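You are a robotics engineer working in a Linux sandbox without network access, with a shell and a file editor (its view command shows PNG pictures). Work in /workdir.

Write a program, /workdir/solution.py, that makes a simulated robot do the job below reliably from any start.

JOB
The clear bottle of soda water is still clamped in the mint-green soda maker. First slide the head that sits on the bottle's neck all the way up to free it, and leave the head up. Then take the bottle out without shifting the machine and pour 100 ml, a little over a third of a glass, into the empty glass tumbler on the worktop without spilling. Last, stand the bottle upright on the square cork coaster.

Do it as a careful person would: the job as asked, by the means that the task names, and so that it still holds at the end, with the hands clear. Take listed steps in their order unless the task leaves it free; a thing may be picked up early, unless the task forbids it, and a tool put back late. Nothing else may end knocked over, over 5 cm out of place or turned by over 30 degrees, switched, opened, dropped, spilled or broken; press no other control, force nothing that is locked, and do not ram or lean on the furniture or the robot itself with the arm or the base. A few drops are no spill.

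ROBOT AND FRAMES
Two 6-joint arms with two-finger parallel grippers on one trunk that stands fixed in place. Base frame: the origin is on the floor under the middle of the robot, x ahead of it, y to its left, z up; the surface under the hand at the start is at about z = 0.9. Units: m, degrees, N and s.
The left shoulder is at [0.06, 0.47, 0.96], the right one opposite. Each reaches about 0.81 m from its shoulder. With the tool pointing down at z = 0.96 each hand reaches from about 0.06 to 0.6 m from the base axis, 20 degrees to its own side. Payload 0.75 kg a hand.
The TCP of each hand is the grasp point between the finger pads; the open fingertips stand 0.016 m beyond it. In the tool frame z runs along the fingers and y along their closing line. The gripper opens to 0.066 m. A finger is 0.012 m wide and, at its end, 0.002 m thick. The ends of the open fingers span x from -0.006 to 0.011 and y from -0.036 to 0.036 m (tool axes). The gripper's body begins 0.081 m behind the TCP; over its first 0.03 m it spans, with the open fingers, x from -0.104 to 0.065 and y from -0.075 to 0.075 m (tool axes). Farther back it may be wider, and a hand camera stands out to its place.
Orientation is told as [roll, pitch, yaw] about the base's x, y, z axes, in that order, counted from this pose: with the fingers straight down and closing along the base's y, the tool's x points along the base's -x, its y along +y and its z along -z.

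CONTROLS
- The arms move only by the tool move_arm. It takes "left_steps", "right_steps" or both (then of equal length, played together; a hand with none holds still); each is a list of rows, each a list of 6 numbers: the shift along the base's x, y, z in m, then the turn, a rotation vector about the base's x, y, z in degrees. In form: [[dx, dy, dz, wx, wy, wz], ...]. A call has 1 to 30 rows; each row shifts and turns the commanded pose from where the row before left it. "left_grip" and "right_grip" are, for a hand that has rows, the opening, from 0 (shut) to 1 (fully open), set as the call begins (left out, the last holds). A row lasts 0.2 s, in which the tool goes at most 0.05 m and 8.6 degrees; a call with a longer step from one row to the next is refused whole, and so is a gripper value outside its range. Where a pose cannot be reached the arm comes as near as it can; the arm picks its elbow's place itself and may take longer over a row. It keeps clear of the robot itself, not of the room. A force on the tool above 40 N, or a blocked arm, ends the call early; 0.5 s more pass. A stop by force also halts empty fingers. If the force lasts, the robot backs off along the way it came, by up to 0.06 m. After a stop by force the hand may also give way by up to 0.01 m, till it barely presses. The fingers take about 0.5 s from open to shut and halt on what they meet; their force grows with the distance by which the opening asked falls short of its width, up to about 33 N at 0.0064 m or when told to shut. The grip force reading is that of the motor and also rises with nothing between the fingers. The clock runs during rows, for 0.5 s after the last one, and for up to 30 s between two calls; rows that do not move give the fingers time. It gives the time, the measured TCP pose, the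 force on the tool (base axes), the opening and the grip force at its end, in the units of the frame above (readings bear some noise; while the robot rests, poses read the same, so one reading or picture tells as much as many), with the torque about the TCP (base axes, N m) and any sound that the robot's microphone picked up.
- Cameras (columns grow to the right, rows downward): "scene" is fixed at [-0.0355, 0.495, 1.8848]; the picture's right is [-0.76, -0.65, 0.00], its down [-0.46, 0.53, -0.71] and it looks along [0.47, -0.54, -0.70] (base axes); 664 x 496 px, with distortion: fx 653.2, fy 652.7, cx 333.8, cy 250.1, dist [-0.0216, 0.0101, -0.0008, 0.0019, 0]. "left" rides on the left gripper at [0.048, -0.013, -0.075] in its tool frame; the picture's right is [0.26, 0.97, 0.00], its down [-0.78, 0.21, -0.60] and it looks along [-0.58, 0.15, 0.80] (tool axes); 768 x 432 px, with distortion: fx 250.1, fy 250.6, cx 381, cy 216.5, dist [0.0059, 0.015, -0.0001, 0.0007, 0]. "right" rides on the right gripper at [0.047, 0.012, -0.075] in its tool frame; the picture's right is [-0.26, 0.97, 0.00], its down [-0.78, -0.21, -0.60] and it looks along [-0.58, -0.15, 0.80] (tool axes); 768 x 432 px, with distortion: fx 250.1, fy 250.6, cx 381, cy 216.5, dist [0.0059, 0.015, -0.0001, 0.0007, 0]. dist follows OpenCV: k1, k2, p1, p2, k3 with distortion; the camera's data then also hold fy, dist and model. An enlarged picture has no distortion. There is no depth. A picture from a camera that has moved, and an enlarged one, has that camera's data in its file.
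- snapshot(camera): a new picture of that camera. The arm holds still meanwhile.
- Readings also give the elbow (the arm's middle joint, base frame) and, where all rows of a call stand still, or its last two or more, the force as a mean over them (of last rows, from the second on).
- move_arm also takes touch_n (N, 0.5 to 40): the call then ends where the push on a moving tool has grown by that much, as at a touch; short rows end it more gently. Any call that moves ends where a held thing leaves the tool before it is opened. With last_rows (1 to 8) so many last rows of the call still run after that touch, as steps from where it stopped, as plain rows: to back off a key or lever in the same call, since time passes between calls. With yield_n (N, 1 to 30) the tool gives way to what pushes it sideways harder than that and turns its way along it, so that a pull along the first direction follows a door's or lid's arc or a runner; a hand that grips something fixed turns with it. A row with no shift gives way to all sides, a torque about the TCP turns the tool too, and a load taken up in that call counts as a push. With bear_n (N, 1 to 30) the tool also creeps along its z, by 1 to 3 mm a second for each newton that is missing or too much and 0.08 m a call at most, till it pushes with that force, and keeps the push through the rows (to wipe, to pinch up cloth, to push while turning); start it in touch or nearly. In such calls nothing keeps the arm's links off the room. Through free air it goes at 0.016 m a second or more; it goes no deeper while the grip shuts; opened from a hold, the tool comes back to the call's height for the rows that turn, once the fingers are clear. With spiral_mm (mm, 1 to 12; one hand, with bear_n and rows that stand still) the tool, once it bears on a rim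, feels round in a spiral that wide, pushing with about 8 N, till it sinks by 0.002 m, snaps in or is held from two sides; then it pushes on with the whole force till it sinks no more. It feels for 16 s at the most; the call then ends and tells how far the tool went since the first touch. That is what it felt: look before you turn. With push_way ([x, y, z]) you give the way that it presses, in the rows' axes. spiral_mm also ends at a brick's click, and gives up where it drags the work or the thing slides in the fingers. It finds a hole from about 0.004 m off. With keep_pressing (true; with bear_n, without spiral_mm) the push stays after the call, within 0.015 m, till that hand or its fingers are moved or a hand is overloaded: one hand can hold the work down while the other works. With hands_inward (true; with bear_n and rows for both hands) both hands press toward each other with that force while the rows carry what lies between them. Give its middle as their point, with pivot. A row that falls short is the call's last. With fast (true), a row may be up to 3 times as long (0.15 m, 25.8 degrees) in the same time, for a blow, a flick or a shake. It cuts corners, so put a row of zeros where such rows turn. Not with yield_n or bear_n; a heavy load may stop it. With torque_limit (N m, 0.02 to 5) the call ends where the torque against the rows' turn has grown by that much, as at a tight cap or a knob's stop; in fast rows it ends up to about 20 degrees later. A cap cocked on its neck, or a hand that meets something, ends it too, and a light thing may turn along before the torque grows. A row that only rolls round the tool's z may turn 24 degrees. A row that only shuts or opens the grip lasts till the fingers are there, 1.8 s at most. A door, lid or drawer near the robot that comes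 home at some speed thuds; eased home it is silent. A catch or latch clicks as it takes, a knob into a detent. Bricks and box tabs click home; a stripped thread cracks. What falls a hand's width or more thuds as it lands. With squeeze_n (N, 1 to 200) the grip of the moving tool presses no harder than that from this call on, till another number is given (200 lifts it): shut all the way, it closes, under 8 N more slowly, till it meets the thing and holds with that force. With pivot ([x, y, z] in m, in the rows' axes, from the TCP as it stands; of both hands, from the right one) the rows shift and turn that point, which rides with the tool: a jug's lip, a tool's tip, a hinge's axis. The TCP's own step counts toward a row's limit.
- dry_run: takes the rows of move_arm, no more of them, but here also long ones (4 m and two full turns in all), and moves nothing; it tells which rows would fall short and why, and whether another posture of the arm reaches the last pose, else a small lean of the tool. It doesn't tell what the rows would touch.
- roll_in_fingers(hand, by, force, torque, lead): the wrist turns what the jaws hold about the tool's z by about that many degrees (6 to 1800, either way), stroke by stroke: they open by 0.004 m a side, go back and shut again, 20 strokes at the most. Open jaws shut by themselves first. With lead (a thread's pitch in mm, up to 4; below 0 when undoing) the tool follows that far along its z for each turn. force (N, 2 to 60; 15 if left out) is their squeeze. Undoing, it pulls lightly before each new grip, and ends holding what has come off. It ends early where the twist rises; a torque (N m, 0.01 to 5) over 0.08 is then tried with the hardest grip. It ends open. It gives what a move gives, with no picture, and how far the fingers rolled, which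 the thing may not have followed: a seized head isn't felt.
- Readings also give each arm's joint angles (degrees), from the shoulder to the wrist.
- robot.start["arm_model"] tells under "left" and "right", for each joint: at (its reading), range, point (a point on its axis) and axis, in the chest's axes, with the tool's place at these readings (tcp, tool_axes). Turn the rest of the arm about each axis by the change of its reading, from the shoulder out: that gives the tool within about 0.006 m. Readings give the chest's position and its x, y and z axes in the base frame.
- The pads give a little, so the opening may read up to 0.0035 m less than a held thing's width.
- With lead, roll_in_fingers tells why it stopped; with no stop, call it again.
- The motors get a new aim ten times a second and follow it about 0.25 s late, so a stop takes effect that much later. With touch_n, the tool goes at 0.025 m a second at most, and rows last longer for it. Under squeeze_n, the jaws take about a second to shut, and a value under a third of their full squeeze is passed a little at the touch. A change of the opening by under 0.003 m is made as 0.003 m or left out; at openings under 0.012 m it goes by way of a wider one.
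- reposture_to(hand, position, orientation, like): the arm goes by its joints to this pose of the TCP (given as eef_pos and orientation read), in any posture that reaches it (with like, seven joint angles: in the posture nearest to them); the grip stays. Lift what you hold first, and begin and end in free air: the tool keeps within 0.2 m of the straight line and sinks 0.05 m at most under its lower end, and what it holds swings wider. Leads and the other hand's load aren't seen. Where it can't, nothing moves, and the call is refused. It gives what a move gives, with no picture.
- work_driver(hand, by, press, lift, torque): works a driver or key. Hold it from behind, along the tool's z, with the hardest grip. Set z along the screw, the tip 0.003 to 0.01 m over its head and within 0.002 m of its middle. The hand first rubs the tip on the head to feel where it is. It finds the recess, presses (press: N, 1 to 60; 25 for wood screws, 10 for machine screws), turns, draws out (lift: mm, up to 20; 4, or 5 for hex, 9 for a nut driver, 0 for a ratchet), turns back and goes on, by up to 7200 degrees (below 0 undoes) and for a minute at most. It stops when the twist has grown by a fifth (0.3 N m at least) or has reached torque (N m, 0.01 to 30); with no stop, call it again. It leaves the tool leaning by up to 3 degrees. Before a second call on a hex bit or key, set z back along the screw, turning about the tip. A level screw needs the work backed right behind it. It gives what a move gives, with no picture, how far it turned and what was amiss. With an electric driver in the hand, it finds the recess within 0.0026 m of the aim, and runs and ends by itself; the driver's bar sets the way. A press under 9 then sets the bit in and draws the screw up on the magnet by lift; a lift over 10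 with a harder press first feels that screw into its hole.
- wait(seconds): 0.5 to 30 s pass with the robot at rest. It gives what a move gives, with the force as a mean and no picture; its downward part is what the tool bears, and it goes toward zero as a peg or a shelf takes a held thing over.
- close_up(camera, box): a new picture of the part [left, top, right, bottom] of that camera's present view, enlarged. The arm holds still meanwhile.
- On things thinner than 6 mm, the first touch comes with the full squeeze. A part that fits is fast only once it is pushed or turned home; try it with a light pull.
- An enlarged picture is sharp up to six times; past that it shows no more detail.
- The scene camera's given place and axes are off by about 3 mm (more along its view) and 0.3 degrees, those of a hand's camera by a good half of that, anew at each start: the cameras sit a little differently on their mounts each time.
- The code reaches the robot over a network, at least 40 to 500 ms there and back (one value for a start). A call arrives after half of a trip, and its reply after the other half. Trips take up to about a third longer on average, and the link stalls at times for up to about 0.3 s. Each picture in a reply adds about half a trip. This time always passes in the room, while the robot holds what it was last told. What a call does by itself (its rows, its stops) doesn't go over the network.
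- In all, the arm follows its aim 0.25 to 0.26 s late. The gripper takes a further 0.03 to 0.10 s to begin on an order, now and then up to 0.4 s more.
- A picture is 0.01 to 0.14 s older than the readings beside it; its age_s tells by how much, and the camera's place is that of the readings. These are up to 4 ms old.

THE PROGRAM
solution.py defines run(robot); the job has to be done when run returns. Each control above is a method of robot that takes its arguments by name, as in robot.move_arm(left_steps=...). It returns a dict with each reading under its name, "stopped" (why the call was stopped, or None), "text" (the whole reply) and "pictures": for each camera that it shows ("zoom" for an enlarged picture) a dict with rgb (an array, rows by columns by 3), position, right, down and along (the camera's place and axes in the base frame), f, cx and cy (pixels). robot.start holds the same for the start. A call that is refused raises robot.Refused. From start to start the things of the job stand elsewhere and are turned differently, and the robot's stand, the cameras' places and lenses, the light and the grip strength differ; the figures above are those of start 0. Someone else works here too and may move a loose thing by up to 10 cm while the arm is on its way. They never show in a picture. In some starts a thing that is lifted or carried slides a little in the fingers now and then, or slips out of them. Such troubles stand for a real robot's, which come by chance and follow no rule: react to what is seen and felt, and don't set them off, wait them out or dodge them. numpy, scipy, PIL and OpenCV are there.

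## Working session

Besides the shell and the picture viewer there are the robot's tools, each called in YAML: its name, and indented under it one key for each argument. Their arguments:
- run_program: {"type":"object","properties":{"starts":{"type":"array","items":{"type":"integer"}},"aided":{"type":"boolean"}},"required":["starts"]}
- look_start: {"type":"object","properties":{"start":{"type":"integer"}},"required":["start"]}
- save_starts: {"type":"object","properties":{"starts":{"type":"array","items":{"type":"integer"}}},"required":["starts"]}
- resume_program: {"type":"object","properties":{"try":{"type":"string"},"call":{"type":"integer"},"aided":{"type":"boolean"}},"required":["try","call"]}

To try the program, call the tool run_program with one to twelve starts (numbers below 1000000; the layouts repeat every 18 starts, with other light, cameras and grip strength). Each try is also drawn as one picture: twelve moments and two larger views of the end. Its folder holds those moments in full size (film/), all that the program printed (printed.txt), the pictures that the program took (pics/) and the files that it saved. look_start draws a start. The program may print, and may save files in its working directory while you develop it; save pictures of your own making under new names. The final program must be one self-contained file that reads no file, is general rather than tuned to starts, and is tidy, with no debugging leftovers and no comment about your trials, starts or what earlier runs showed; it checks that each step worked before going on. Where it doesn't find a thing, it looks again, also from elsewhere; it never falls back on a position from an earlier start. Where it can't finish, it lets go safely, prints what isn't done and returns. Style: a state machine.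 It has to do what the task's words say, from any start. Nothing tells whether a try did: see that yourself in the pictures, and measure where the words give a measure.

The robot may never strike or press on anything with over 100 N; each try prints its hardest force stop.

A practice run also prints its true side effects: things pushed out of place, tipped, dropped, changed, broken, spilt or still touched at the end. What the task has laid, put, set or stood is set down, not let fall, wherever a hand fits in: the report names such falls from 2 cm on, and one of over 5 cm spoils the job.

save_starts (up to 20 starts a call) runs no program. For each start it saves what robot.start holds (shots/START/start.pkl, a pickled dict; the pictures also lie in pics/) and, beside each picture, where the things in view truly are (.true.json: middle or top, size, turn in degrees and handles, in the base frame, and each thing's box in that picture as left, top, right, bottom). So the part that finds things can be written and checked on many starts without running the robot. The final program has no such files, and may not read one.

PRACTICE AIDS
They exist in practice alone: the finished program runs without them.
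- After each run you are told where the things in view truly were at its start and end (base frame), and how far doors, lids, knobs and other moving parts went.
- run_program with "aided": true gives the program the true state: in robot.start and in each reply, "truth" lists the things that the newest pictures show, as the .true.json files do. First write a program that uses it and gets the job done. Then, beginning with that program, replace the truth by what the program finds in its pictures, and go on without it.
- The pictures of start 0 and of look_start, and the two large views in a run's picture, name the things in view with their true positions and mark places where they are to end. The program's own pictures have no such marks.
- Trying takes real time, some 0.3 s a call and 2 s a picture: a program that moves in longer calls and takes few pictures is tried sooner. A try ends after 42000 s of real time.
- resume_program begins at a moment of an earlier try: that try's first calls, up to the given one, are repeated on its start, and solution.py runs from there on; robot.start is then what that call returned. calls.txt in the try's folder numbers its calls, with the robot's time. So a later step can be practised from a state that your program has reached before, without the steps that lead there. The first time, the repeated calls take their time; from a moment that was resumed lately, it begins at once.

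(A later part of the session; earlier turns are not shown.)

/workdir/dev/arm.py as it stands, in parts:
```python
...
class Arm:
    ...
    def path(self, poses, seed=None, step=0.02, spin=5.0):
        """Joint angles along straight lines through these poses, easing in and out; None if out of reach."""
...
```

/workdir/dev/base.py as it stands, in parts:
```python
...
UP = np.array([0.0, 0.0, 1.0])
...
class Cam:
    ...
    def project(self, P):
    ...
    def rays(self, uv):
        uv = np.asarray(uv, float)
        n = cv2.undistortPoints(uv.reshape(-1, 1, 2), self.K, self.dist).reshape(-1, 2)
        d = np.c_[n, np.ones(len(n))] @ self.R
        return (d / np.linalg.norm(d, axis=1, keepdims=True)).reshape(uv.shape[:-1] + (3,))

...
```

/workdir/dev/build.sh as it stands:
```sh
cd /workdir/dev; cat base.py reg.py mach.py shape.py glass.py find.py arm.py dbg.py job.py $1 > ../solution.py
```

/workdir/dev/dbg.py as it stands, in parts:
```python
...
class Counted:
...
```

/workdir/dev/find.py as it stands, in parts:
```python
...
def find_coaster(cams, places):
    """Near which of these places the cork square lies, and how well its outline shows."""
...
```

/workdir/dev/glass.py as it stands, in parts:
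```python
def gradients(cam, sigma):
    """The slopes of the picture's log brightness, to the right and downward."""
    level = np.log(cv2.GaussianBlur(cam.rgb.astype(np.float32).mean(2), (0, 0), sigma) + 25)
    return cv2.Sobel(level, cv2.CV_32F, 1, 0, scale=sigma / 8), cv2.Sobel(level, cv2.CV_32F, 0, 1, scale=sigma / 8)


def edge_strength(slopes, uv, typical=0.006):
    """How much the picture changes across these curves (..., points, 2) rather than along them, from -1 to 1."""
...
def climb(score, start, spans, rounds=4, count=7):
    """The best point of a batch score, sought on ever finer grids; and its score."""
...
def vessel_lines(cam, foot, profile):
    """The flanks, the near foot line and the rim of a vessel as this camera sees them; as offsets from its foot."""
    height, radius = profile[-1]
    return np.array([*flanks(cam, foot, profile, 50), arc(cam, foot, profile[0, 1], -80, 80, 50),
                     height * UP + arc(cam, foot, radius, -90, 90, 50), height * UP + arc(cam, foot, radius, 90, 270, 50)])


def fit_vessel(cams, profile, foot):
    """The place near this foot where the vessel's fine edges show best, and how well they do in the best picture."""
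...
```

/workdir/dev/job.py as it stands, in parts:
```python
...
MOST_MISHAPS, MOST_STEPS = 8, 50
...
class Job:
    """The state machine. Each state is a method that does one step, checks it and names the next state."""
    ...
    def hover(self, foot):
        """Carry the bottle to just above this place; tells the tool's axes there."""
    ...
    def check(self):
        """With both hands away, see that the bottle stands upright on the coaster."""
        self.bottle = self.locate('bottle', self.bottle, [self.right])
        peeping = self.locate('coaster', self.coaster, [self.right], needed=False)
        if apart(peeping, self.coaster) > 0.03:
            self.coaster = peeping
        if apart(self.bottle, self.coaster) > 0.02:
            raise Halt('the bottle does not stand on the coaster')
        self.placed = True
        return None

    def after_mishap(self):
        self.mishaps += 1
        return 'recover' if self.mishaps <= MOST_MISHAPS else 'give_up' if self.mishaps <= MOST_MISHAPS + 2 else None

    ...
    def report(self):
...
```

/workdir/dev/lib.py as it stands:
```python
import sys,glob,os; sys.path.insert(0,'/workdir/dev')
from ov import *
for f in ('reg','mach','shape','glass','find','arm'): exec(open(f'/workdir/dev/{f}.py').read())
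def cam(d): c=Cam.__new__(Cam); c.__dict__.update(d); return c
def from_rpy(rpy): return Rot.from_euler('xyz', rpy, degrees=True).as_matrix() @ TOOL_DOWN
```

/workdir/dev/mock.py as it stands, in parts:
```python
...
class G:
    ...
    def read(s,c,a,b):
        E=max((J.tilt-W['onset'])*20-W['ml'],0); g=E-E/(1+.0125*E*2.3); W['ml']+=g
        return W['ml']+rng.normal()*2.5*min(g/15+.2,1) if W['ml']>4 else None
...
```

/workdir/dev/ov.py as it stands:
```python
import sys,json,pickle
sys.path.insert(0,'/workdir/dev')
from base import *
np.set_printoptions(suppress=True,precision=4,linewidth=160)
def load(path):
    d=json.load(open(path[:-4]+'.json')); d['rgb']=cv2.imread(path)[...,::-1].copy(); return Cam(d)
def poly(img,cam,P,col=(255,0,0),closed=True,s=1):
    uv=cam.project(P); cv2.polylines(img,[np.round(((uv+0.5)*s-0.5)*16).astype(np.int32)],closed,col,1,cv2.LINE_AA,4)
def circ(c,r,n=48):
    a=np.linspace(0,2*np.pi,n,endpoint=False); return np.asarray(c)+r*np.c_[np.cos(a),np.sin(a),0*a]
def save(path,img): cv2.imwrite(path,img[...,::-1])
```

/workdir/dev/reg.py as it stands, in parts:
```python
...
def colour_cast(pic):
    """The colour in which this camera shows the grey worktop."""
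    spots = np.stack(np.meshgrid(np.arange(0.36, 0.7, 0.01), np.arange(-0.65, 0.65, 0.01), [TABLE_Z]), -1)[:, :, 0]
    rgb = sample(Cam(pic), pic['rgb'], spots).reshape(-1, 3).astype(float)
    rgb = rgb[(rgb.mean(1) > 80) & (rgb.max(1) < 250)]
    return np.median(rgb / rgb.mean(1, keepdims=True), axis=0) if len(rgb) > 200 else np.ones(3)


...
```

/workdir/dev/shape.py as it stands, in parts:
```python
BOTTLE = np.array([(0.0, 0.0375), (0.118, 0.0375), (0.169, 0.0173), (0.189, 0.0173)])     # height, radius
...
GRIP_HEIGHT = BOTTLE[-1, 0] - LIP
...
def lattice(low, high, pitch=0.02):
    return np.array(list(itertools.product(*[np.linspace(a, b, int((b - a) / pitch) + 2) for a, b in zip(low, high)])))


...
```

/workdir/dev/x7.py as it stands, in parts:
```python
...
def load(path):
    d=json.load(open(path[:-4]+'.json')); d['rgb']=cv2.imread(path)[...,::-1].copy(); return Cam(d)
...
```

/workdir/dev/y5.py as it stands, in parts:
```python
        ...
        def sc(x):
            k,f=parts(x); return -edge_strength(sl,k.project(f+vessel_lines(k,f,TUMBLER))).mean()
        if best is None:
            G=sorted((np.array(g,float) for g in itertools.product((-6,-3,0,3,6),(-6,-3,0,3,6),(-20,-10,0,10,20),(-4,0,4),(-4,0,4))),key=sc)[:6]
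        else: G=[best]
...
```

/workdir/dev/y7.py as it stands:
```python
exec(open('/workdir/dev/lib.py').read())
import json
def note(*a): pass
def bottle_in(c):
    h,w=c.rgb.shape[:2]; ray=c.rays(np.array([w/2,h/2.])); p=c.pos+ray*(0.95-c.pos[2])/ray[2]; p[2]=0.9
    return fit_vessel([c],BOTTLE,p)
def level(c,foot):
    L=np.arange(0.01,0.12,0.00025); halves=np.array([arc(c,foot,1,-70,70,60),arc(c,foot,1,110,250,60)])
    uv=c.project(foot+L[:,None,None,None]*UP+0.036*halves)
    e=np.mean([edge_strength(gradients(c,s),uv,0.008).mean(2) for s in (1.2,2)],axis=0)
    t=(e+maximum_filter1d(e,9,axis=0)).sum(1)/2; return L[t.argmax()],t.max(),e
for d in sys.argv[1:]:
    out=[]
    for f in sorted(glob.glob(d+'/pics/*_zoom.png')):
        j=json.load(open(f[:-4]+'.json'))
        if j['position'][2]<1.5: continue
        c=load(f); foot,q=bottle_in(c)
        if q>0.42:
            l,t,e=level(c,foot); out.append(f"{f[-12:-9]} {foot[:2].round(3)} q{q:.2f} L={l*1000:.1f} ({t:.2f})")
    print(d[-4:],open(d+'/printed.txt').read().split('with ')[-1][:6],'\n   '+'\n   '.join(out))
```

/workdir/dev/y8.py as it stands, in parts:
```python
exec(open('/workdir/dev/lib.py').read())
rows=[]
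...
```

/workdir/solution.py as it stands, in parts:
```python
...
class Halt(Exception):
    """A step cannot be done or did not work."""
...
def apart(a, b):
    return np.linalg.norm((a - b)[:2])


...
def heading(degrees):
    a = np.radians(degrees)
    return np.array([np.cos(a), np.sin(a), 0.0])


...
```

```bash
cd /workdir && sed -e 's/(-20,-10,0,10,20)/(-6,0,6)/' -e 's/k,f=parts(x); return -edge_strength(sl,k.project(f+vessel_lines(k,f,TUMBLER))).mean()/k,f=parts(x); return -edge_strength(sl,k.project(f+vessel_lines(k,f,TUMBLER))).mean()+0.05*max(abs(x[2])-9,0)/' dev/y5.py > dev/y5b.py && python3 dev/y5b.py runs/042_start2024 runs/042_start2027 runs/042_start2032 runs/042_start2035 && python3 dev/y7.py runs/042_start20*
```

```text
2024 164_zoom.png [ 0.  -2.2  1.9  1.2  1.5] 0.49
2027 151_zoom.png [-3.1  2.2 -0.5  3.5 -0.7] 0.52
2032 155_zoom.png [ 4.6 -2.5  1.9 -1.9  1.4] 0.48
2035 167_zoom.png [ 1.1  1.3  4.8  5.7 -1.9] 0.54
2024 96 ml  
   091 [0.411 0.059] q0.52 L=66.3 (1.39)
   103 [0.412 0.059] q0.50 L=66.5 (1.31)
   184 [ 0.418 -0.247] q0.50 L=42.0 (1.57)
   186 [ 0.418 -0.247] q0.51 L=41.8 (1.60)
2025 96 ml  
   093 [ 0.367 -0.008] q0.51 L=66.0 (1.28)
   098 [ 0.368 -0.008] q0.48 L=65.8 (1.02)
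   164 [ 0.4   -0.322] q0.49 L=42.8 (1.48)
   166 [ 0.4   -0.322] q0.47 L=42.8 (1.47)
   175 [ 0.399 -0.323] q0.50 L=41.3 (1.50)
2026 100 ml 
   102 [ 0.422 -0.027] q0.61 L=65.8 (1.56)
   106 [ 0.422 -0.027] q0.61 L=65.5 (1.31)
   172 [ 0.483 -0.125] q0.67 L=40.3 (1.54)
   174 [ 0.483 -0.126] q0.68 L=39.8 (1.56)
2027 98 ml  
   103 [ 0.417 -0.04 ] q0.50 L=66.0 (1.30)
   107 [ 0.418 -0.04 ] q0.47 L=65.5 (1.12)
   166 [ 0.472 -0.15 ] q0.58 L=42.3 (1.73)
   168 [ 0.472 -0.15 ] q0.59 L=42.0 (1.69)
2028 98 ml  
   099 [ 0.373 -0.003] q0.52 L=66.8 (1.71)
   104 [ 0.373 -0.003] q0.48 L=67.0 (1.66)
   177 [ 0.408 -0.364] q0.61 L=42.0 (1.58)
   179 [ 0.408 -0.364] q0.61 L=42.0 (1.59)
   188 [ 0.41  -0.366] q0.58 L=40.0 (1.55)
2029 97 ml  
   193 [ 0.434 -0.369] q0.54 L=43.3 (1.61)
   195 [ 0.434 -0.369] q0.52 L=43.3 (1.61)
2030 103 ml 
   120 [ 0.424 -0.052] q0.46 L=64.0 (1.72)
   193 [ 0.457 -0.214] q0.50 L=40.8 (1.72)
   195 [ 0.456 -0.214] q0.51 L=41.3 (1.67)
2031 108 ml 
   181 [ 0.411 -0.197] q0.57 L=40.0 (1.56)
   183 [ 0.41  -0.197] q0.58 L=39.3 (1.58)
2032 98 ml  
   103 [ 0.424 -0.099] q0.53 L=67.5 (1.72)
   107 [ 0.424 -0.1  ] q0.52 L=66.8 (1.65)
   175 [ 0.516 -0.294] q0.59 L=39.0 (1.68)
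   177 [ 0.515 -0.292] q0.63 L=40.3 (1.66)
2033 102 ml 
   196 [ 0.389 -0.334] q0.53 L=38.0 (1.59)
   198 [ 0.389 -0.334] q0.56 L=38.3 (1.59)
   207 [ 0.39  -0.336] q0.54 L=36.5 (1.59)
2034 97 ml  
   092 [ 0.369 -0.003] q0.57 L=66.3 (1.57)
   096 [ 0.37  -0.002] q0.53 L=66.5 (1.42)
   161 [ 0.466 -0.348] q0.57 L=41.8 (1.65)
   163 [ 0.466 -0.347] q0.58 L=42.5 (1.64)
   172 [ 0.466 -0.348] q0.58 L=42.3 (1.64)
2035 94 ml  
   103 [ 0.364 -0.004] q0.62 L=66.0 (1.52)
   107 [ 0.364 -0.004] q0.55 L=65.3 (1.42)
   182 [ 0.435 -0.223] q0.55 L=38.3 (1.39)
   184 [ 0.435 -0.223] q0.54 L=38.0 (1.39)
```

View /workdir/m.png

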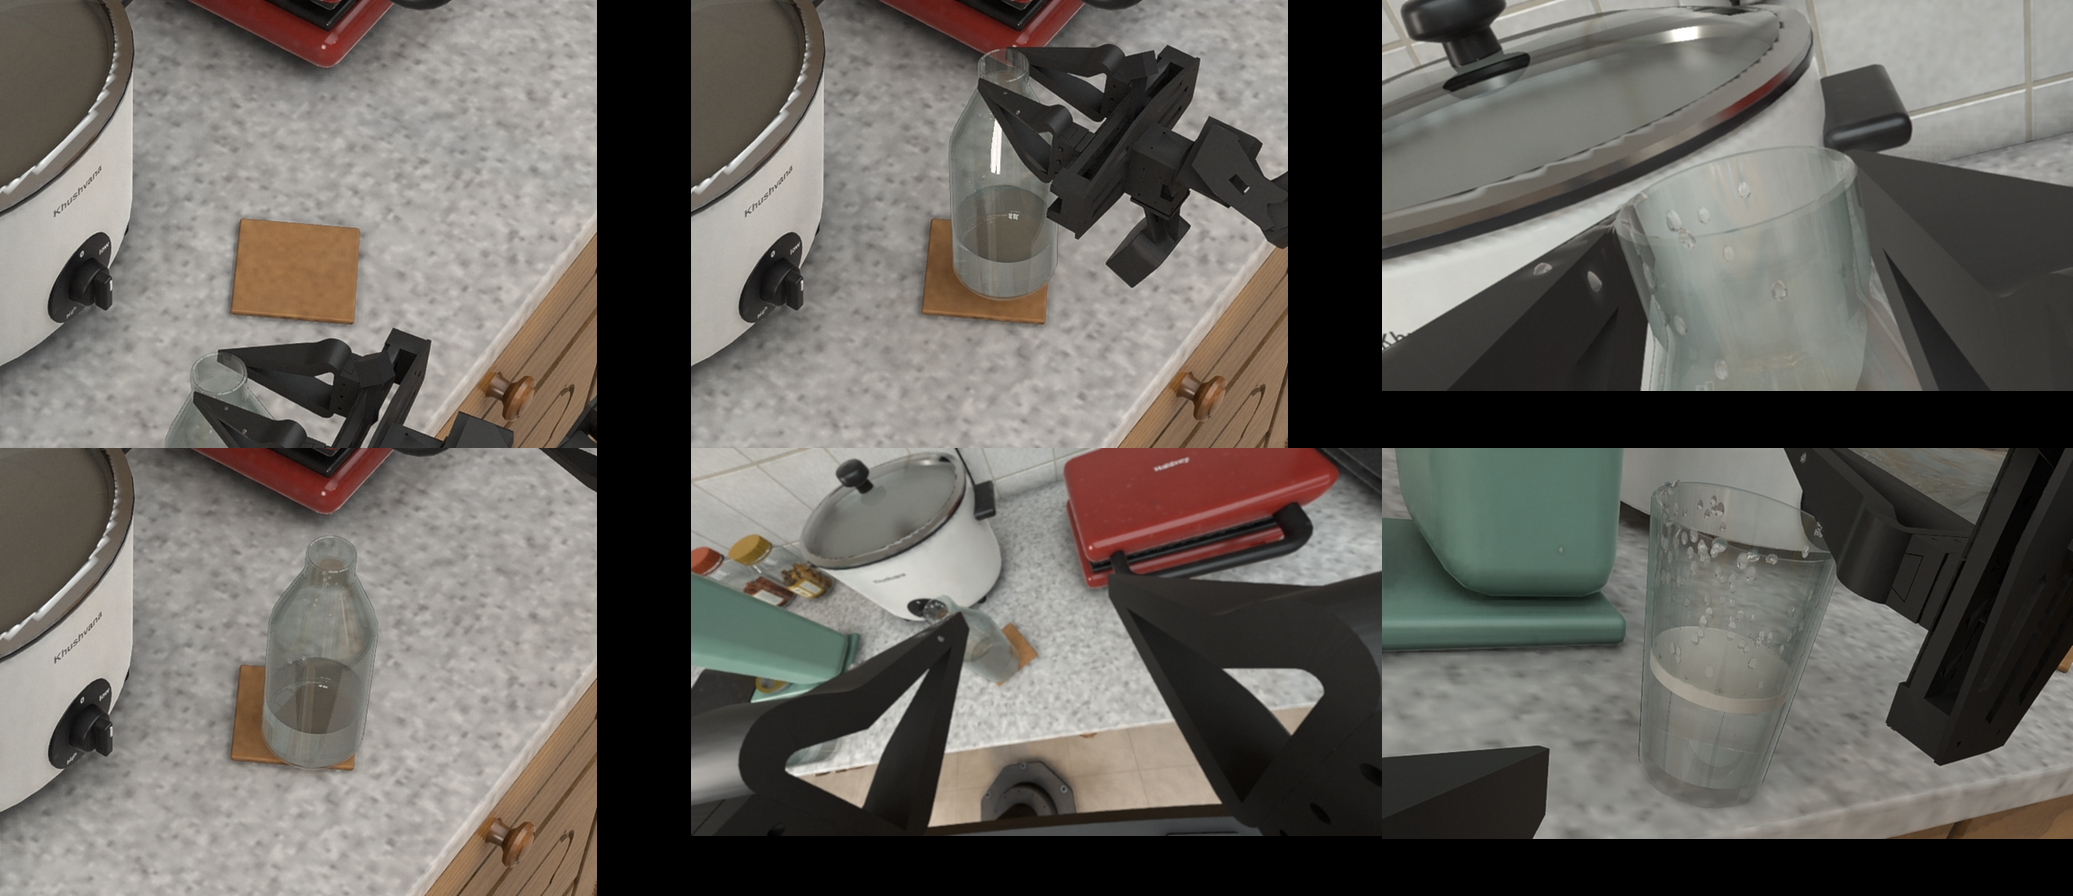

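View /workdir/y5.png

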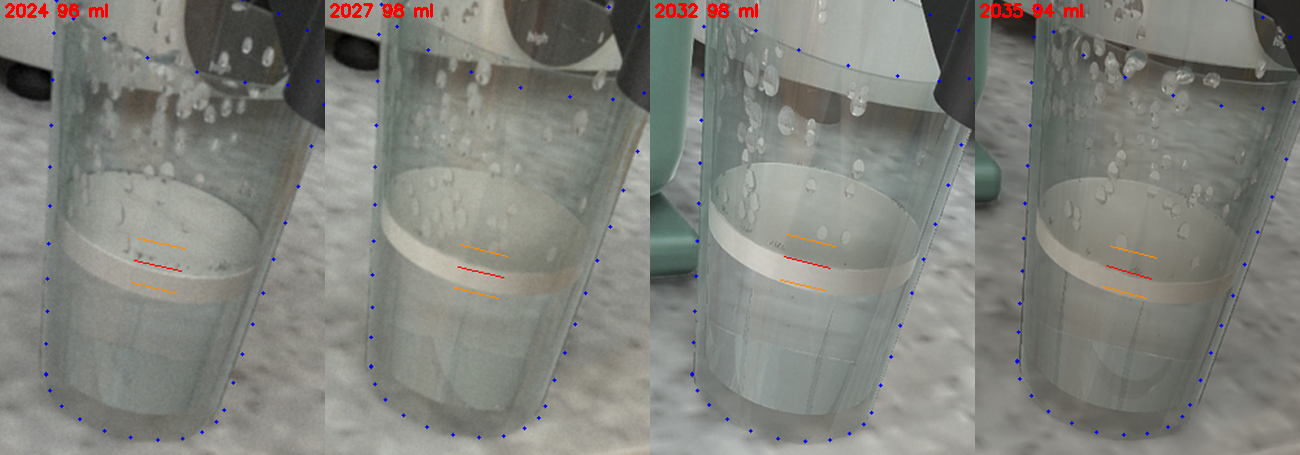

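```bash
cd /workdir && cat > dev/z1.py <<'E'
exec(open('/workdir/dev/lib.py').read())
import json
def note(*a): pass
TRUE={2024:((.425,-.249),(.423,-.244)),2025:((.401,-.316),(.4,-.314)),2026:((.484,-.124),(.482,-.116)),2027:((.467,-.153),(.47,-.146)),
2028:((.399,-.374),(.398,-.363)),2029:((.427,-.368),(.428,-.363)),2030:((.451,-.21),(.45,-.206)),2031:((.407,-.194),(.409,-.19)),
2032:((.513,-.292),(.512,-.283)),2033:((.385,-.319),(.378,-.311)),2034:((.47,-.357),(.467,-.35)),2035:((.454,-.231),(.435,-.223))}
def fit_hanging(cam, foot):
    """Where the foot of the bottle is that hangs by its neck over this place; and how well its edges show."""
    lines = vessel_lines(cam, foot, BOTTLE)[:3]
    share = 1 - lines[..., 2:] / GRIP_HEIGHT
    slopes = gradients(cam, 1.2)
    def score(feet):
        return edge_strength(slopes, cam.project(foot + lines + (feet - foot)[:, None, None] * share)).mean((1, 2))
    return climb(score, foot, (0.03, 0.03, 0), 2, 61)
for d in sys.argv[1:]:
    s=int(d[-4:]); fs=[f for f in sorted(glob.glob(d+'/pics/*_zoom.png'))]
    isscene=[json.load(open(f[:-4]+'.json'))['position'][2]>1.5 for f in fs]
    last=max(i for i in range(len(fs)) if not isscene[i]); k=last-1
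    j=k
    while isscene[j-1]: j-=1
    first=load(fs[j]); h,w=first.rgb.shape[:2]; ray=first.rays(np.array([w/2,h/2.])); p=first.pos+ray*(0.955-first.pos[2])/ray[2]; p[2]=0.9
    places=p+lattice((-.05,-.05,0),(.05,.05,0),0.005); co,q=find_coaster([first],places)
    c=load(fs[j+1]); out=[]
    foot,well=fit_hanging(c,co+0.018*UP)
    end=load([f for f,i in zip(fs,isscene) if i][-1]); eb,eq=fit_vessel([end],BOTTLE,fit_vessel([end],BOTTLE,co)[0])
    t=TRUE.get(s); t=t and (np.subtract(t[1],t[0])*1000).round()
    print(s,k-j+1,f'co q{q:.2f}','hang',((foot-co)[:2]*1000).round(1),f'{well:.2f}','end seen',((eb-co)[:2]*1000).round(1),f'{eq:.2f}','true',t)
E
python3 dev/z1.py runs/042_start20* runs/040_start20*
```

```text
Traceback (most recent call last):
  File "/workdir/dev/z1.py", line 24, in <module>
    foot,well=fit_hanging(c,co+0.018*UP)
                            ~~^~~~~~~~~
TypeError: unsupported operand type(s) for +: 'NoneType' and 'float'
```

```bash
cd /workdir && python3 - <<'E'
import glob,json
for s in (2024,2028):
    fs=sorted(glob.glob(f'runs/042_start{s}/pics/*_zoom.json'))
    print([(f[-13:-10],json.load(open(f))['position'][2]>1.5) for f in fs[-12:]])
E
sed -n 66,100p dev/find.py
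```

```text
[('153', False), ('155', False), ('157', False), ('160', False), ('162', False), ('164', False), ('169', True), ('174', True), ('176', True), ('178', False), ('184', True), ('186', True)]
[('152', False), ('154', False), ('156', False), ('158', False), ('160', False), ('163', False), ('167', True), ('170', True), ('171', False), ('177', True), ('179', True), ('188', True)]
def find_coaster(cams, places):
    """Near which of these places the cork square lies, and how well its outline shows."""
    side = np.c_[np.ones(8), np.linspace(-0.8, 0.8, 8), np.zeros(8)]
    square = np.vstack([side @ turn(UP, angle).T for angle in (0, 90, 180, 270)])
    places = places + COASTER_HEIGHT * UP
    views, likely = [], np.zeros(len(places), bool)
    for cam in cams:
        red, green, blue = np.moveaxis(np.log(balanced(cam)), 2, 0)
        cork = (np.clip((red - blue - 0.15) / 0.25, 0, 1) * (red - green < 0.42) * (red > 4)).astype(np.float32)
        pale = (np.clip((0.25 - np.abs(red - blue)) / 0.15, 0, 1) * (red > 4)).astype(np.float32)
        scale = cam.K[0, 0] / np.linalg.norm(places.mean(0) - cam.pos)
        views.append((cam, cork, pale, scale))
        likely |= pick(cv2.GaussianBlur(cork, (0, 0), 0.015 * scale), cam.project(places)) > 0.25
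    if not likely.any():
        return None, 0.0

    def scorer(gap):
        blurred = [[cv2.GaussianBlur(image, (0, 0), 0.4 * gap * scale) for image in (cork, pale)] for _, cork, pale, scale in views]

        def score(poses):
            outline = square @ Rot.from_rotvec(poses[:, 3:] * UP).as_matrix().transpose(0, 2, 1)
            inside, outside = (poses[:, None, :3] + outline * (COASTER_SIDE / 2 + offset) for offset in (-gap, gap))
            return sum(np.nan_to_num(pick(cork, cam.project(inside)) * pick(pale, cam.project(outside))).mean(1)
                       for cam, (cork, pale) in zip(cams, blurred))
        return score
    poses = np.vstack([np.c_[places[likely], np.full(likely.sum(), yaw)] for yaw in np.radians(np.arange(0, 90, 10))])
    pose, quality = climb(scorer(0.004), best_of(scorer(0.007), poses), (0.006, 0.006, 0, 0.15), 3)
    return pose[:3], quality
```

```bash
cd /workdir && python3 - <<'E'
s=open('dev/z1.py').read()
a=s.index("for d in sys.argv[1:]:")
s=s[:a]+'''def loadc(path,cast):
    j=json.load(open(path[:-4]+'.json')); j['rgb']=cv2.imread(path)[...,::-1].copy(); return Cam(j,cast)
for d in sys.argv[1:]:
    s=int(d[-4:]); fs=[f for f in sorted(glob.glob(d+'/pics/*_zoom.png'))]
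    cast=colour_cast(dict(rgb=cv2.imread(sorted(glob.glob(d+'/pics/*_scene.png'))[0])[...,::-1]))
    isscene=[json.load(open(f[:-4]+'.json'))['position'][2]>1.5 for f in fs]
    k=max(i for i in range(len(fs)) if not isscene[i])-1
    c=loadc(fs[k],cast); h,w=c.rgb.shape[:2]; ray=c.rays(np.array([w/2,h/2.])); p=c.pos+ray*(0.955-c.pos[2])/ray[2]; p[2]=0.9
    places=p+lattice((-.05,-.05,0),(.05,.05,0),0.005)
    co,q=max((find_coaster([loadc(f,cast)],places) for f,i in list(zip(fs,isscene))[:k] if i),key=lambda r:r[1])
    foot,well=fit_hanging(c,co+0.018*UP)
    end=loadc([f for f,i in zip(fs,isscene) if i][-1],cast); eb,eq=fit_vessel([end],BOTTLE,fit_vessel([end],BOTTLE,co)[0])
    t=TRUE.get(s); t=t and (np.subtract(t[1],t[0])*1000).round()
    print(s,fs[k][-12:-9],f'co q{q:.2f}','hang',((foot-co)[:2]*1000).round(1),f'{well:.2f}','end seen',((eb-co)[:2]*1000).round(1),f'{eq:.2f}','true',t)
'''
open('dev/z1.py','w').write(s)
E
python3 dev/z1.py runs/042_start20* runs/040_start20*
```

```text
Traceback (most recent call last):
  File "/workdir/dev/z1.py", line 19, in <module>
    cast=colour_cast(dict(rgb=cv2.imread(sorted(glob.glob(d+'/pics/*_scene.png'))[0])[...,::-1]))
  File "<string>", line 28, in colour_cast
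  File "/workdir/dev/base.py", line 87, in __init__
    self.pos = np.array(pic['position'], float)
                        ~~~^^^^^^^^^^^^
KeyError: 'position'
```

```bash
cd /workdir && python3 - <<'E'
s=open('dev/z1.py').read()
s=s.replace("cast=colour_cast(dict(rgb=cv2.imread(sorted(glob.glob(d+'/pics/*_scene.png'))[0])[...,::-1]))","f0=sorted(glob.glob(d+'/pics/*_scene.png'))[0]; j=json.load(open(f0[:-4]+'.json')); j['rgb']=cv2.imread(f0)[...,::-1].copy(); cast=colour_cast(j)")
open('dev/z1.py','w').write(s)
E
python3 dev/z1.py runs/042_start20* runs/040_start20*
```

```text
2024 176 co q0.85 hang [-4. -6.] 0.59 end seen [0. 2.] 0.53 true [-2.  5.]
2025 156 co q0.92 hang [ 0.6 -5. ] 0.57 end seen [0.6 0. ] 0.50 true [-1.  2.]
2026 164 co q0.90 hang [-0.4 -5.6] 0.71 end seen [-1.4  4.6] 0.66 true [-2.  8.]
2027 158 co q0.91 hang [ 8. -2.] 0.63 end seen [4.6 4.6] 0.59 true [3. 7.]
2028 170 co q0.89 hang [ 7. -5.] 0.48 end seen [0.  6.6] 0.54 true [-1. 11.]
2029 185 co q0.86 hang [ 7.  -8.4] 0.49 end seen [2. 4.] 0.49 true [1. 5.]
2030 185 co q0.88 hang [ 6. -7.] 0.41 end seen [-1.  1.] 0.46 true [-1.  4.]
2031 173 co q0.95 hang [ 4. -4.] 0.62 end seen [2.4 2.8] 0.57 true [2. 4.]
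2032 167 co q0.83 hang [ 3.4 -0.4] 0.58 end seen [2. 7.] 0.60 true [-1.  9.]
2033 188 co q0.81 hang [-4.6 -0.4] 0.46 end seen [-5.  3.] 0.56 true [-7.  8.]
2034 154 co q0.92 hang [-0.4 -4.8] 0.57 end seen [-1.4  5. ] 0.55 true [-3.  7.]
2035 174 co q0.94 hang [-12.   -2.6] 0.57 end seen [-18.6   6. ] 0.55 true [-19.   8.]
2012 149 co q0.91 hang [ 3. -1.] 0.72 end seen [1.6 5.6] 0.57 true None
2013 206 co q0.94 hang [ 5. -1.] 0.68 end seen [5.6 6. ] 0.59 true None
2014 161 co q0.90 hang [ 4.  -8.6] 0.61 end seen [3.  0.4] 0.62 true None
2015 159 co q0.93 hang [-1. -5.] 0.42 end seen [0. 0.] 0.56 true None
2016 154 co q0.91 hang [ 4. -4.] 0.54 end seen [-2.  5.] 0.60 true None
2017 153 co q0.94 hang [ 0.  -4.6] 0.51 end seen [-2.   0.4] 0.57 true None
2018 166 co q0.93 hang [-1. -2.] 0.50 end seen [-6.6  4. ] 0.46 true None
2019 161 co q0.93 hang [ 4.4 -0.4] 0.54 end seen [0.6 1.8] 0.51 true None
2020 157 co q0.91 hang [ 4.4 -2.4] 0.68 end seen [-0.4  2. ] 0.54 true None
2021 168 co q0.96 hang [ 4.6 -2.4] 0.49 end seen [2. 0.] 0.57 true None
2022 201 co q0.93 hang [ 9.4 -2.8] 0.44 end seen [6.  0.4] 0.53 true None
2023 158 co q0.87 hang [-1. -1.] 0.48 end seen [3.6 2.4] 0.50 true None
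```

```bash
cd /workdir
python3 - <<'E'
s=open('dev/job.py').read()
s=s.replace("if apart(self.bottle, self.coaster) > 0.02:\n            raise Halt('the bottle does not stand on the coaster')","note('off centre', ((self.bottle - self.coaster) * 1000).round(1))\n        if apart(self.bottle, self.coaster) > 0.015:\n            raise Halt(\"the bottle does not stand on the coaster's middle\")")
open('dev/job.py','w').write(s)
E
grep -n "off centre" -B6 -A5 dev/job.py
cat > dev/e13.py <<'E'
class Dev(Job):
    first=True
    def set_down(self, foot, axes):
        if self.first and apart(foot,self.coaster)<0.001:
            self.first=False; a=(self.coaster[0]*1e4+self.coaster[1]*7e3)%360
            foot=foot+0.022*heading(a); note('offset',a); axes=self.hover(foot)
        Job.set_down(self,foot,axes)
def run(robot):
    job,state=Dev(Counted(robot)),'survey'
    job.filled,job.poured=True,100.0
    steps=0
    while state is not None:
        steps+=1; note('==',state,'call',job.robot.n)
        try:
            state = getattr(job, state if steps <= MOST_STEPS else 'give_up')()
        except (Halt, robot.Refused) as mishap:
            print(f'{state}: {mishap}'); note('!!',state,mishap)
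            state = job.after_mishap()
    job.report()
E
sh dev/build.sh e13.py && python3 -c "import ast;ast.parse(open('/workdir/solution.py').read())"
```

```text
612-    def check(self):
613-        """With both hands away, see that the bottle stands upright on the coaster."""
614-        self.bottle = self.locate('bottle', self.bottle, [self.right])
615-        peeping = self.locate('coaster', self.coaster, [self.right], needed=False)
616-        if apart(peeping, self.coaster) > 0.03:
617-            self.coaster = peeping
618:        note('off centre', ((self.bottle - self.coaster) * 1000).round(1))
619-        if apart(self.bottle, self.coaster) > 0.015:
620-            raise Halt("the bottle does not stand on the coaster's middle")
621-        self.placed = True
622-        return None
623-
```

run_program:
  starts: [2022,2028,2031,2032,2035,2019]
  aided: true

```text
start 2022: the program ran to its end; ended at 287 s after 166 calls; force stops 0; side effects: none; picture: runs/043_start2022/film.png
truly, at the start (base frame, m): soda maker head middle [0.561, 0.25, 1.139], slid to 0.055 (shut 0.0, open 0.055); soda bottle middle [0.561, 0.265, 1.01], turned 90.0 degrees; tumbler middle [0.431, 0.015, 0.95], turned -2.0 degrees; cork coaster middle [0.486, -0.134, 0.902], turned 55.0 degrees; kitchen scale tare button middle [0.424, 0.355, 0.919], slid to -0.0 (shut 0.0, open 0.002); kitchen scale middle [0.51, 0.41, 0.909], turned -90.0 degrees; sandwich press switch middle [0.579, -0.66, 0.928], turned to -7.0 degrees (shut -7.0, open 7.0); soda gas button middle [0.561, 0.15, 1.234], slid to -0.0 (shut 0.0, open 0.003); soda maker middle [0.561, 0.215, 1.065], turned -180.0 degrees; sandwich press plate middle [0.693, -0.55, 0.993], turned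 to -0.0 degrees (shut 0.0, open 100.0)
truly, at the end (base frame, m): soda maker head middle [0.562, 0.252, 1.194], slid to 0.0 (shut 0.0, open 0.055); soda bottle middle [0.484, -0.13, 0.999], turned 54.0 degrees; tumbler middle [0.431, 0.015, 0.95], turned -2.0 degrees; cork coaster middle [0.486, -0.134, 0.902], turned 55.0 degrees; kitchen scale tare button middle [0.424, 0.356, 0.919], slid to -0.0 (shut 0.0, open 0.002); soda gas button middle [0.562, 0.152, 1.234], slid to -0.0 (shut 0.0, open 0.003); soda maker middle [0.562, 0.217, 1.065], turned -180.0 degrees; kitchen scale middle [0.51, 0.411, 0.909], turned -90.0 degrees; slow cooker heat dial middle [0.593, -0.1, 0.952], turned to 210.0 degrees (shut 210.0, open 0.0)
truly, parts that move: soda maker head slides from 0 (shut) to 55 (open) mm: 55 at the start, -0 to 55 on the way, 0 at the end; kitchen scale tare button slides from 0 (shut) to 2 (open) mm: -0 at the start, -0 to -0 on the way, -0 at the end; sandwich press switch turns from -7 (shut) to 7 (open) degrees: -7 at the start, -7 to -7 on the way, -7 at the end; soda gas button slides from 0 (shut) to 3 (open) mm: -0 at the start, -0 to -0 on the way, -0 at the end; sandwich press plate turns from 0 (shut) to 100 (open) degrees: -0 at the start, -0 to -0 on the way, -0 at the end; slow cooker heat dial turns from 210 (shut) to 0 (open) degrees: 210 at the start, 210 to 210 on the way, 210 at the end; napkin drawer slides from 0 (shut) to 350 (open) mm: 0 at the start, 0 to 0 on the way, 0 at the end; slow cooker wall switch turns from 0 (shut) to 18 (open) degrees: 18 at the start, 18 to 18 on the way, 18 at the end
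pick_up: the right arm was stopped: stopped in row 6 (right hand): the held thing left the tool; the commanded pose is now the measured one
check: the bottle does not stand on the coaster's middle
Done, with 100 ml in the tumbler.

start 2028: the program ran to its end; ended at 236 s after 131 calls; force stops 0; side effects: none; picture: runs/043_start2028/film.png
truly, at the start (base frame, m): soda maker head middle [0.511, 0.15, 1.139], slid to 0.055 (shut 0.0, open 0.055); soda bottle middle [0.511, 0.165, 1.01], turned 90.0 degrees; tumbler middle [0.463, -0.104, 0.95], turned 136.0 degrees; cork coaster middle [0.399, -0.374, 0.902], turned 73.0 degrees; kitchen scale tare button middle [0.374, 0.255, 0.919], slid to -0.0 (shut 0.0, open 0.002); kitchen scale middle [0.46, 0.31, 0.909], turned -90.0 degrees; stand mixer beater middle [0.55, 0.7, 1.031], turned to 0.0 degrees (shut 0.0, open 180.0); mixer bowl middle [0.55, 0.682, 1.016], turned -90.0 degrees; stand mixer head middle [0.631, 0.7, 1.186], turned to -0.0 degrees (shut 0.0, open 50.0); slow cooker heat dial middle [0.543, -0.2, 0.952], turned to 210.0 degrees (shut 210.0, open 0.0); sandwich press plate middle [0.643, -0.65, 0.993], turned to -0.0 degrees (shut 0.0, open 100.0)
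truly, at the end (base frame, m): soda maker head middle [0.512, 0.151, 1.194], slid to 0.0 (shut 0.0, open 0.055); soda bottle middle [0.396, -0.375, 0.999], turned 36.0 degrees; tumbler middle [0.463, -0.104, 0.95], turned 136.0 degrees; cork coaster middle [0.399, -0.374, 0.902], turned 73.0 degrees; kitchen scale middle [0.46, 0.311, 0.909], turned -90.0 degrees; soda gas button middle [0.512, 0.051, 1.234], slid to -0.0 (shut 0.0, open 0.003); slow cooker heat dial middle [0.543, -0.2, 0.952], turned to 210.0 degrees (shut 210.0, open 0.0); soda maker middle [0.512, 0.116, 1.065], turned 180.0 degrees; slow cooker lid middle [0.673, -0.2, 1.105], turned -90.0 degrees; slow cooker middle [0.673, -0.2, 0.99], turned -90.0 degrees
truly, parts that move: soda maker head slides from 0 (shut) to 55 (open) mm: 55 at the start, -0 to 55 on the way, 0 at the end; kitchen scale tare button slides from 0 (shut) to 2 (open) mm: -0 at the start, -0 to -0 on the way, -0 at the end; stand mixer beater turns from 0 (shut) to 180 (open) degrees: 0 at the start, 0 to 0 on the way, 0 at the end; stand mixer head turns from 0 (shut) to 50 (open) degrees: -0 at the start, -0 to -0 on the way, -0 at the end; slow cooker heat dial turns from 210 (shut) to 0 (open) degrees: 210 at the start, 210 to 210 on the way, 210 at the end; sandwich press plate turns from 0 (shut) to 100 (open) degrees: -0 at the start, -0 to -0 on the way, -0 at the end; soda gas button slides from 0 (shut) to 3 (open) mm: -0 at the start, -0 to -0 on the way, -0 at the end; napkin drawer slides from 0 (shut) to 350 (open) mm: 0 at the start, 0 to 0 on the way, 0 at the end
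check: the bottle does not stand on the coaster's middle
Done, with 100 ml in the tumbler.

start 2031: the program ran to its end; ended at 293 s after 192 calls; force stops 0; side effects: none; picture: runs/043_start2031/film.png
truly, at the start (base frame, m): soda maker head middle [0.561, 0.15, 1.139], slid to 0.055 (shut 0.0, open 0.055); soda bottle middle [0.561, 0.165, 1.01], turned 90.0 degrees; tumbler middle [0.401, -0.006, 0.95], turned 135.0 degrees; cork coaster middle [0.407, -0.194, 0.902], turned 84.0 degrees; kitchen scale tare button middle [0.424, 0.255, 0.919], slid to -0.0 (shut 0.0, open 0.002); kitchen scale middle [0.51, 0.31, 0.909], turned -90.0 degrees; stand mixer beater middle [0.6, 0.7, 1.031], turned to 0.0 degrees (shut 0.0, open 180.0); mixer bowl middle [0.6, 0.682, 1.016], turned -90.0 degrees; stand mixer head middle [0.681, 0.7, 1.186], turned to -0.0 degrees (shut 0.0, open 50.0); slow cooker heat dial middle [0.593, -0.2, 0.952], turned to 210.0 degrees (shut 210.0, open 0.0)
truly, at the end (base frame, m): soda maker head middle [0.562, 0.153, 1.194], slid to 0.0001 (shut 0.0, open 0.055); soda bottle middle [0.407, -0.192, 0.999], turned 54.0 degrees; tumbler middle [0.401, -0.006, 0.95], turned 135.0 degrees; cork coaster middle [0.407, -0.194, 0.902], turned 84.0 degrees; kitchen scale tare button middle [0.425, 0.256, 0.919], slid to -0.0 (shut 0.0, open 0.002); kitchen scale middle [0.51, 0.312, 0.909], turned -89.0 degrees; slow cooker heat dial middle [0.593, -0.2, 0.952], turned to 210.0 degrees (shut 210.0, open 0.0); soda gas button middle [0.563, 0.053, 1.234], slid to -0.0 (shut 0.0, open 0.003); soda maker middle [0.562, 0.118, 1.065], turned -179.0 degrees; slow cooker lid middle [0.723, -0.2, 1.105], turned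 -90.0 degrees
truly, parts that move: soda maker head slides from 0 (shut) to 55 (open) mm: 55 at the start, -0 to 55 on the way, 0.1 at the end; kitchen scale tare button slides from 0 (shut) to 2 (open) mm: -0 at the start, -0 to -0 on the way, -0 at the end; stand mixer beater turns from 0 (shut) to 180 (open) degrees: 0 at the start, 0 to 0 on the way, 0 at the end; stand mixer head turns from 0 (shut) to 50 (open) degrees: -0 at the start, -0 to -0 on the way, -0 at the end; slow cooker heat dial turns from 210 (shut) to 0 (open) degrees: 210 at the start, 210 to 210 on the way, 210 at the end; soda gas button slides from 0 (shut) to 3 (open) mm: -0 at the start, -0 to -0 on the way, -0 at the end; napkin drawer slides from 0 (shut) to 350 (open) mm: 0 at the start, 0 to 0 on the way, 0 at the end
take_out: the left arm was stopped: stopped in row 7 (left hand): the held thing left the tool; the commanded pose is now the measured one
check: the bottle does not stand on the coaster's middle
Done, with 100 ml in the tumbler.

start 2032: the program ran to its end; ended at 264 s after 157 calls; force stops 0; side effects: none; picture: runs/043_start2032/film.png
truly, at the start (base frame, m): soda maker head middle [0.561, 0.15, 1.139], slid to 0.055 (shut 0.0, open 0.055); soda bottle middle [0.561, 0.165, 1.01], turned 90.0 degrees; tumbler middle [0.443, 0.007, 0.95], turned -106.0 degrees; cork coaster middle [0.513, -0.292, 0.902], turned -167.0 degrees; kitchen scale middle [0.51, 0.31, 0.909], turned -90.0 degrees; stand mixer beater middle [0.6, 0.7, 1.031], turned to 0.0 degrees (shut 0.0, open 180.0); mixer bowl middle [0.6, 0.682, 1.016], turned -90.0 degrees; stand mixer head middle [0.681, 0.7, 1.186], turned to -0.0 degrees (shut 0.0, open 50.0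); slow cooker heat dial middle [0.593, -0.2, 0.952], turned to 210.0 degrees (shut 210.0, open 0.0)
truly, at the end (base frame, m): soda maker head middle [0.56, 0.151, 1.194], slid to 0.0 (shut 0.0, open 0.055); soda bottle middle [0.511, -0.285, 0.999], turned 51.0 degrees; tumbler middle [0.443, 0.007, 0.95], turned -106.0 degrees; cork coaster middle [0.513, -0.292, 0.902], turned -167.0 degrees; kitchen scale tare button middle [0.425, 0.255, 0.919], slid to -0.0 (shut 0.0, open 0.002); kitchen scale middle [0.51, 0.311, 0.909], turned -89.0 degrees; soda gas button middle [0.562, 0.051, 1.234], slid to -0.0 (shut 0.0, open 0.003); slow cooker heat dial middle [0.593, -0.2, 0.952], turned to 210.0 degrees (shut 210.0, open 0.0); soda maker middle [0.561, 0.116, 1.065], turned -179.0 degrees; slow cooker lid middle [0.723, -0.2, 1.105], turned -90.0 degrees
truly, parts that move: soda maker head slides from 0 (shut) to 55 (open) mm: 55 at the start, -0 to 55 on the way, 0 at the end; stand mixer beater turns from 0 (shut) to 180 (open) degrees: 0 at the start, 0 to 0 on the way, 0 at the end; stand mixer head turns from 0 (shut) to 50 (open) degrees: -0 at the start, -0 to -0 on the way, -0 at the end; slow cooker heat dial turns from 210 (shut) to 0 (open) degrees: 210 at the start, 210 to 210 on the way, 210 at the end; soda gas button slides from 0 (shut) to 3 (open) mm: -0 at the start, -0 to -0 on the way, -0 at the end; kitchen scale tare button slides from 0 (shut) to 2 (open) mm: -0 at the start, -0 to -0 on the way, -0 at the end; napkin drawer slides from 0 (shut) to 350 (open) mm: 0 at the start, 0 to 0 on the way, 0 at the end; sandwich press plate turns from 0 (shut) to 100 (open) degrees: -0 at the start, -0 to -0 on the way, -0 at the end
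check: the bottle does not stand on the coaster's middle
Done, with 100 ml in the tumbler.

start 2035: the program ran to its end; ended at 273 s after 136 calls; force stops 0; side effects: none; picture: runs/043_start2035/film.png
truly, at the start (base frame, m): soda maker head middle [0.511, 0.25, 1.139], slid to 0.055 (shut 0.0, open 0.055); soda bottle middle [0.511, 0.265, 1.01], turned 90.0 degrees; tumbler middle [0.343, 0.12, 0.95], turned -27.0 degrees; cork coaster middle [0.454, -0.231, 0.902], turned -60.0 degrees; kitchen scale tare button middle [0.374, 0.355, 0.919], slid to -0.0 (shut 0.0, open 0.002); kitchen scale middle [0.46, 0.41, 0.909], turned -90.0 degrees; sandwich press switch middle [0.529, -0.66, 0.928], turned to -7.0 degrees (shut -7.0, open 7.0); sandwich press plate middle [0.643, -0.55, 0.993], turned to -0.0 degrees (shut 0.0, open 100.0); soda gas button middle [0.511, 0.15, 1.234], slid to -0.0 (shut 0.0, open 0.003); soda maker middle [0.511, 0.215, 1.065], turned -180.0 degrees; sandwich press middle [0.666, -0.55, 0.934], turned -90.0 degrees; stand mixer beater middle [0.55, 0.8, 1.031], turned to 0.0 degrees (shut 0.0, open 180.0); mixer bowl middle [0.55, 0.782, 1.016], turned -90.0 degrees
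truly, at the end (base frame, m): soda maker head middle [0.512, 0.251, 1.194], slid to 0.0001 (shut 0.0, open 0.055); soda bottle middle [0.454, -0.23, 0.999], turned 42.0 degrees; tumbler middle [0.343, 0.12, 0.95], turned -27.0 degrees; cork coaster middle [0.454, -0.231, 0.902], turned -60.0 degrees; soda gas button middle [0.512, 0.151, 1.234], slid to -0.0 (shut 0.0, open 0.003); kitchen scale tare button middle [0.374, 0.356, 0.919], slid to -0.0 (shut 0.0, open 0.002); soda maker middle [0.512, 0.216, 1.065], turned -180.0 degrees; kitchen scale middle [0.46, 0.411, 0.909], turned -90.0 degrees; slow cooker heat dial middle [0.543, -0.1, 0.952], turned to 210.0 degrees (shut 210.0, open 0.0); sandwich press plate middle [0.643, -0.55, 0.993], turned to -0.0 degrees (shut 0.0, open 100.0); slow cooker lid middle [0.673, -0.1, 1.105], turned -90.0 degrees
truly, parts that move: soda maker head slides from 0 (shut) to 55 (open) mm: 55 at the start, -0 to 55 on the way, 0.1 at the end; kitchen scale tare button slides from 0 (shut) to 2 (open) mm: -0 at the start, -0 to -0 on the way, -0 at the end; sandwich press switch turns from -7 (shut) to 7 (open) degrees: -7 at the start, -7 to -7 on the way, -7 at the end; sandwich press plate turns from 0 (shut) to 100 (open) degrees: -0 at the start, -0 to -0 on the way, -0 at the end; soda gas button slides from 0 (shut) to 3 (open) mm: -0 at the start, -0 to -0 on the way, -0 at the end; stand mixer beater turns from 0 (shut) to 180 (open) degrees: 0 at the start, 0 to 0 on the way, 0 at the end; slow cooker heat dial turns from 210 (shut) to 0 (open) degrees: 210 at the start, 210 to 210 on the way, 210 at the end; napkin drawer slides from 0 (shut) to 350 (open) mm: 0 at the start, 0 to 0 on the way, 0 at the end
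check: the bottle does not stand on the coaster's middle
Done, with 100 ml in the tumbler.

start 2019: the program ran to its end; ended at 258 s after 147 calls; force stops 0; side effects: none; picture: runs/043_start2019/film.png
truly, at the start (base frame, m): soda maker head middle [0.561, 0.25, 1.139], slid to 0.055 (shut 0.0, open 0.055); soda bottle middle [0.561, 0.265, 1.01], turned 90.0 degrees; tumbler middle [0.494, 0.017, 0.95], turned -110.0 degrees; cork coaster middle [0.467, -0.098, 0.902], turned -108.0 degrees; kitchen scale middle [0.51, 0.41, 0.909], turned -90.0 degrees; sandwich press switch middle [0.579, -0.66, 0.928], turned to -7.0 degrees (shut -7.0, open 7.0); soda gas button middle [0.561, 0.15, 1.234], slid to -0.0 (shut 0.0, open 0.003); soda maker middle [0.561, 0.215, 1.065], turned -180.0 degrees; sandwich press plate middle [0.693, -0.55, 0.993], turned to -0.0 degrees (shut 0.0, open 100.0)
truly, at the end (base frame, m): soda maker head middle [0.561, 0.253, 1.194], slid to 0.0 (shut 0.0, open 0.055); soda bottle middle [0.465, -0.096, 0.999], turned 63.0 degrees; tumbler middle [0.494, 0.017, 0.95], turned -110.0 degrees; cork coaster middle [0.467, -0.098, 0.902], turned -108.0 degrees; kitchen scale tare button middle [0.425, 0.356, 0.919], slid to -0.0 (shut 0.0, open 0.002); soda gas button middle [0.564, 0.153, 1.234], slid to -0.0 (shut 0.0, open 0.003); soda maker middle [0.562, 0.218, 1.065], turned -178.0 degrees; kitchen scale middle [0.51, 0.412, 0.909], turned -89.0 degrees; slow cooker heat dial middle [0.593, -0.1, 0.952], turned to 210.0 degrees (shut 210.0, open 0.0)
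truly, parts that move: soda maker head slides from 0 (shut) to 55 (open) mm: 55 at the start, -0 to 55 on the way, 0 at the end; sandwich press switch turns from -7 (shut) to 7 (open) degrees: -7 at the start, -7 to -7 on the way, -7 at the end; soda gas button slides from 0 (shut) to 3 (open) mm: -0 at the start, -0 to -0 on the way, -0 at the end; sandwich press plate turns from 0 (shut) to 100 (open) degrees: -0 at the start, -0 to -0 on the way, -0 at the end; kitchen scale tare button slides from 0 (shut) to 2 (open) mm: -0 at the start, -0 to -0 on the way, -0 at the end; slow cooker heat dial turns from 210 (shut) to 0 (open) degrees: 210 at the start, 210 to 210 on the way, 210 at the end; napkin drawer slides from 0 (shut) to 350 (open) mm: 0 at the start, 0 to 0 on the way, 0 at the end; essence cupboard door turns from 0 (shut) to 100 (open) degrees: 0 at the start, 0 to 0 on the way, 0 at the end
check: the bottle does not stand on the coaster's middle
Done, with 100 ml in the tumbler.
```

```bash
cd /workdir; for d in runs/043_start*; do echo $d; grep -E "off centre|^offset" $d/log.txt | tr '\n' ';'; echo; done
python3 dev/final.py && cp solution.py dev/sol_044.py && diff dev/sol_040.py solution.py; python3 -c "import ast;ast.parse(open('/workdir/solution.py').read());print('parses')"
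```

```text
runs/043_start2019
offset 315.8206261558071;off centre [ 16.3 -16.3   0. ];off centre [ 0.6 -0.6  0. ];
runs/043_start2022
offset 325.18891313687755;off centre [ 20.1 -10.8   0. ];off centre [2. 2. 0.];
runs/043_start2028
offset 44.16634158763509;off centre [15.8 15.6  0. ];off centre [-2.2 -2.3  0. ];
runs/043_start2031
offset 195.66964028947223;off centre [-17.6  -7.9   0. ];off centre [-0.  -0.2  0. ];
runs/043_start2032
offset 192.85757301423018;off centre [-20.4  -3.9   0. ];off centre [-0.2  0.4  0. ];
runs/043_start2035
offset 60.04715644493899;off centre [10.  20.7  0. ];off centre [ 2.  -1.1  0. ];
unused def run
undefined set() lines 1557 longest 132
1481,1482c1481,1482
<         if apart(self.bottle, self.coaster) > 0.02:
<             raise Halt('the bottle does not stand on the coaster')
---
>         if apart(self.bottle, self.coaster) > 0.015:
>             raise Halt("the bottle does not stand on the coaster's middle")
parses
```

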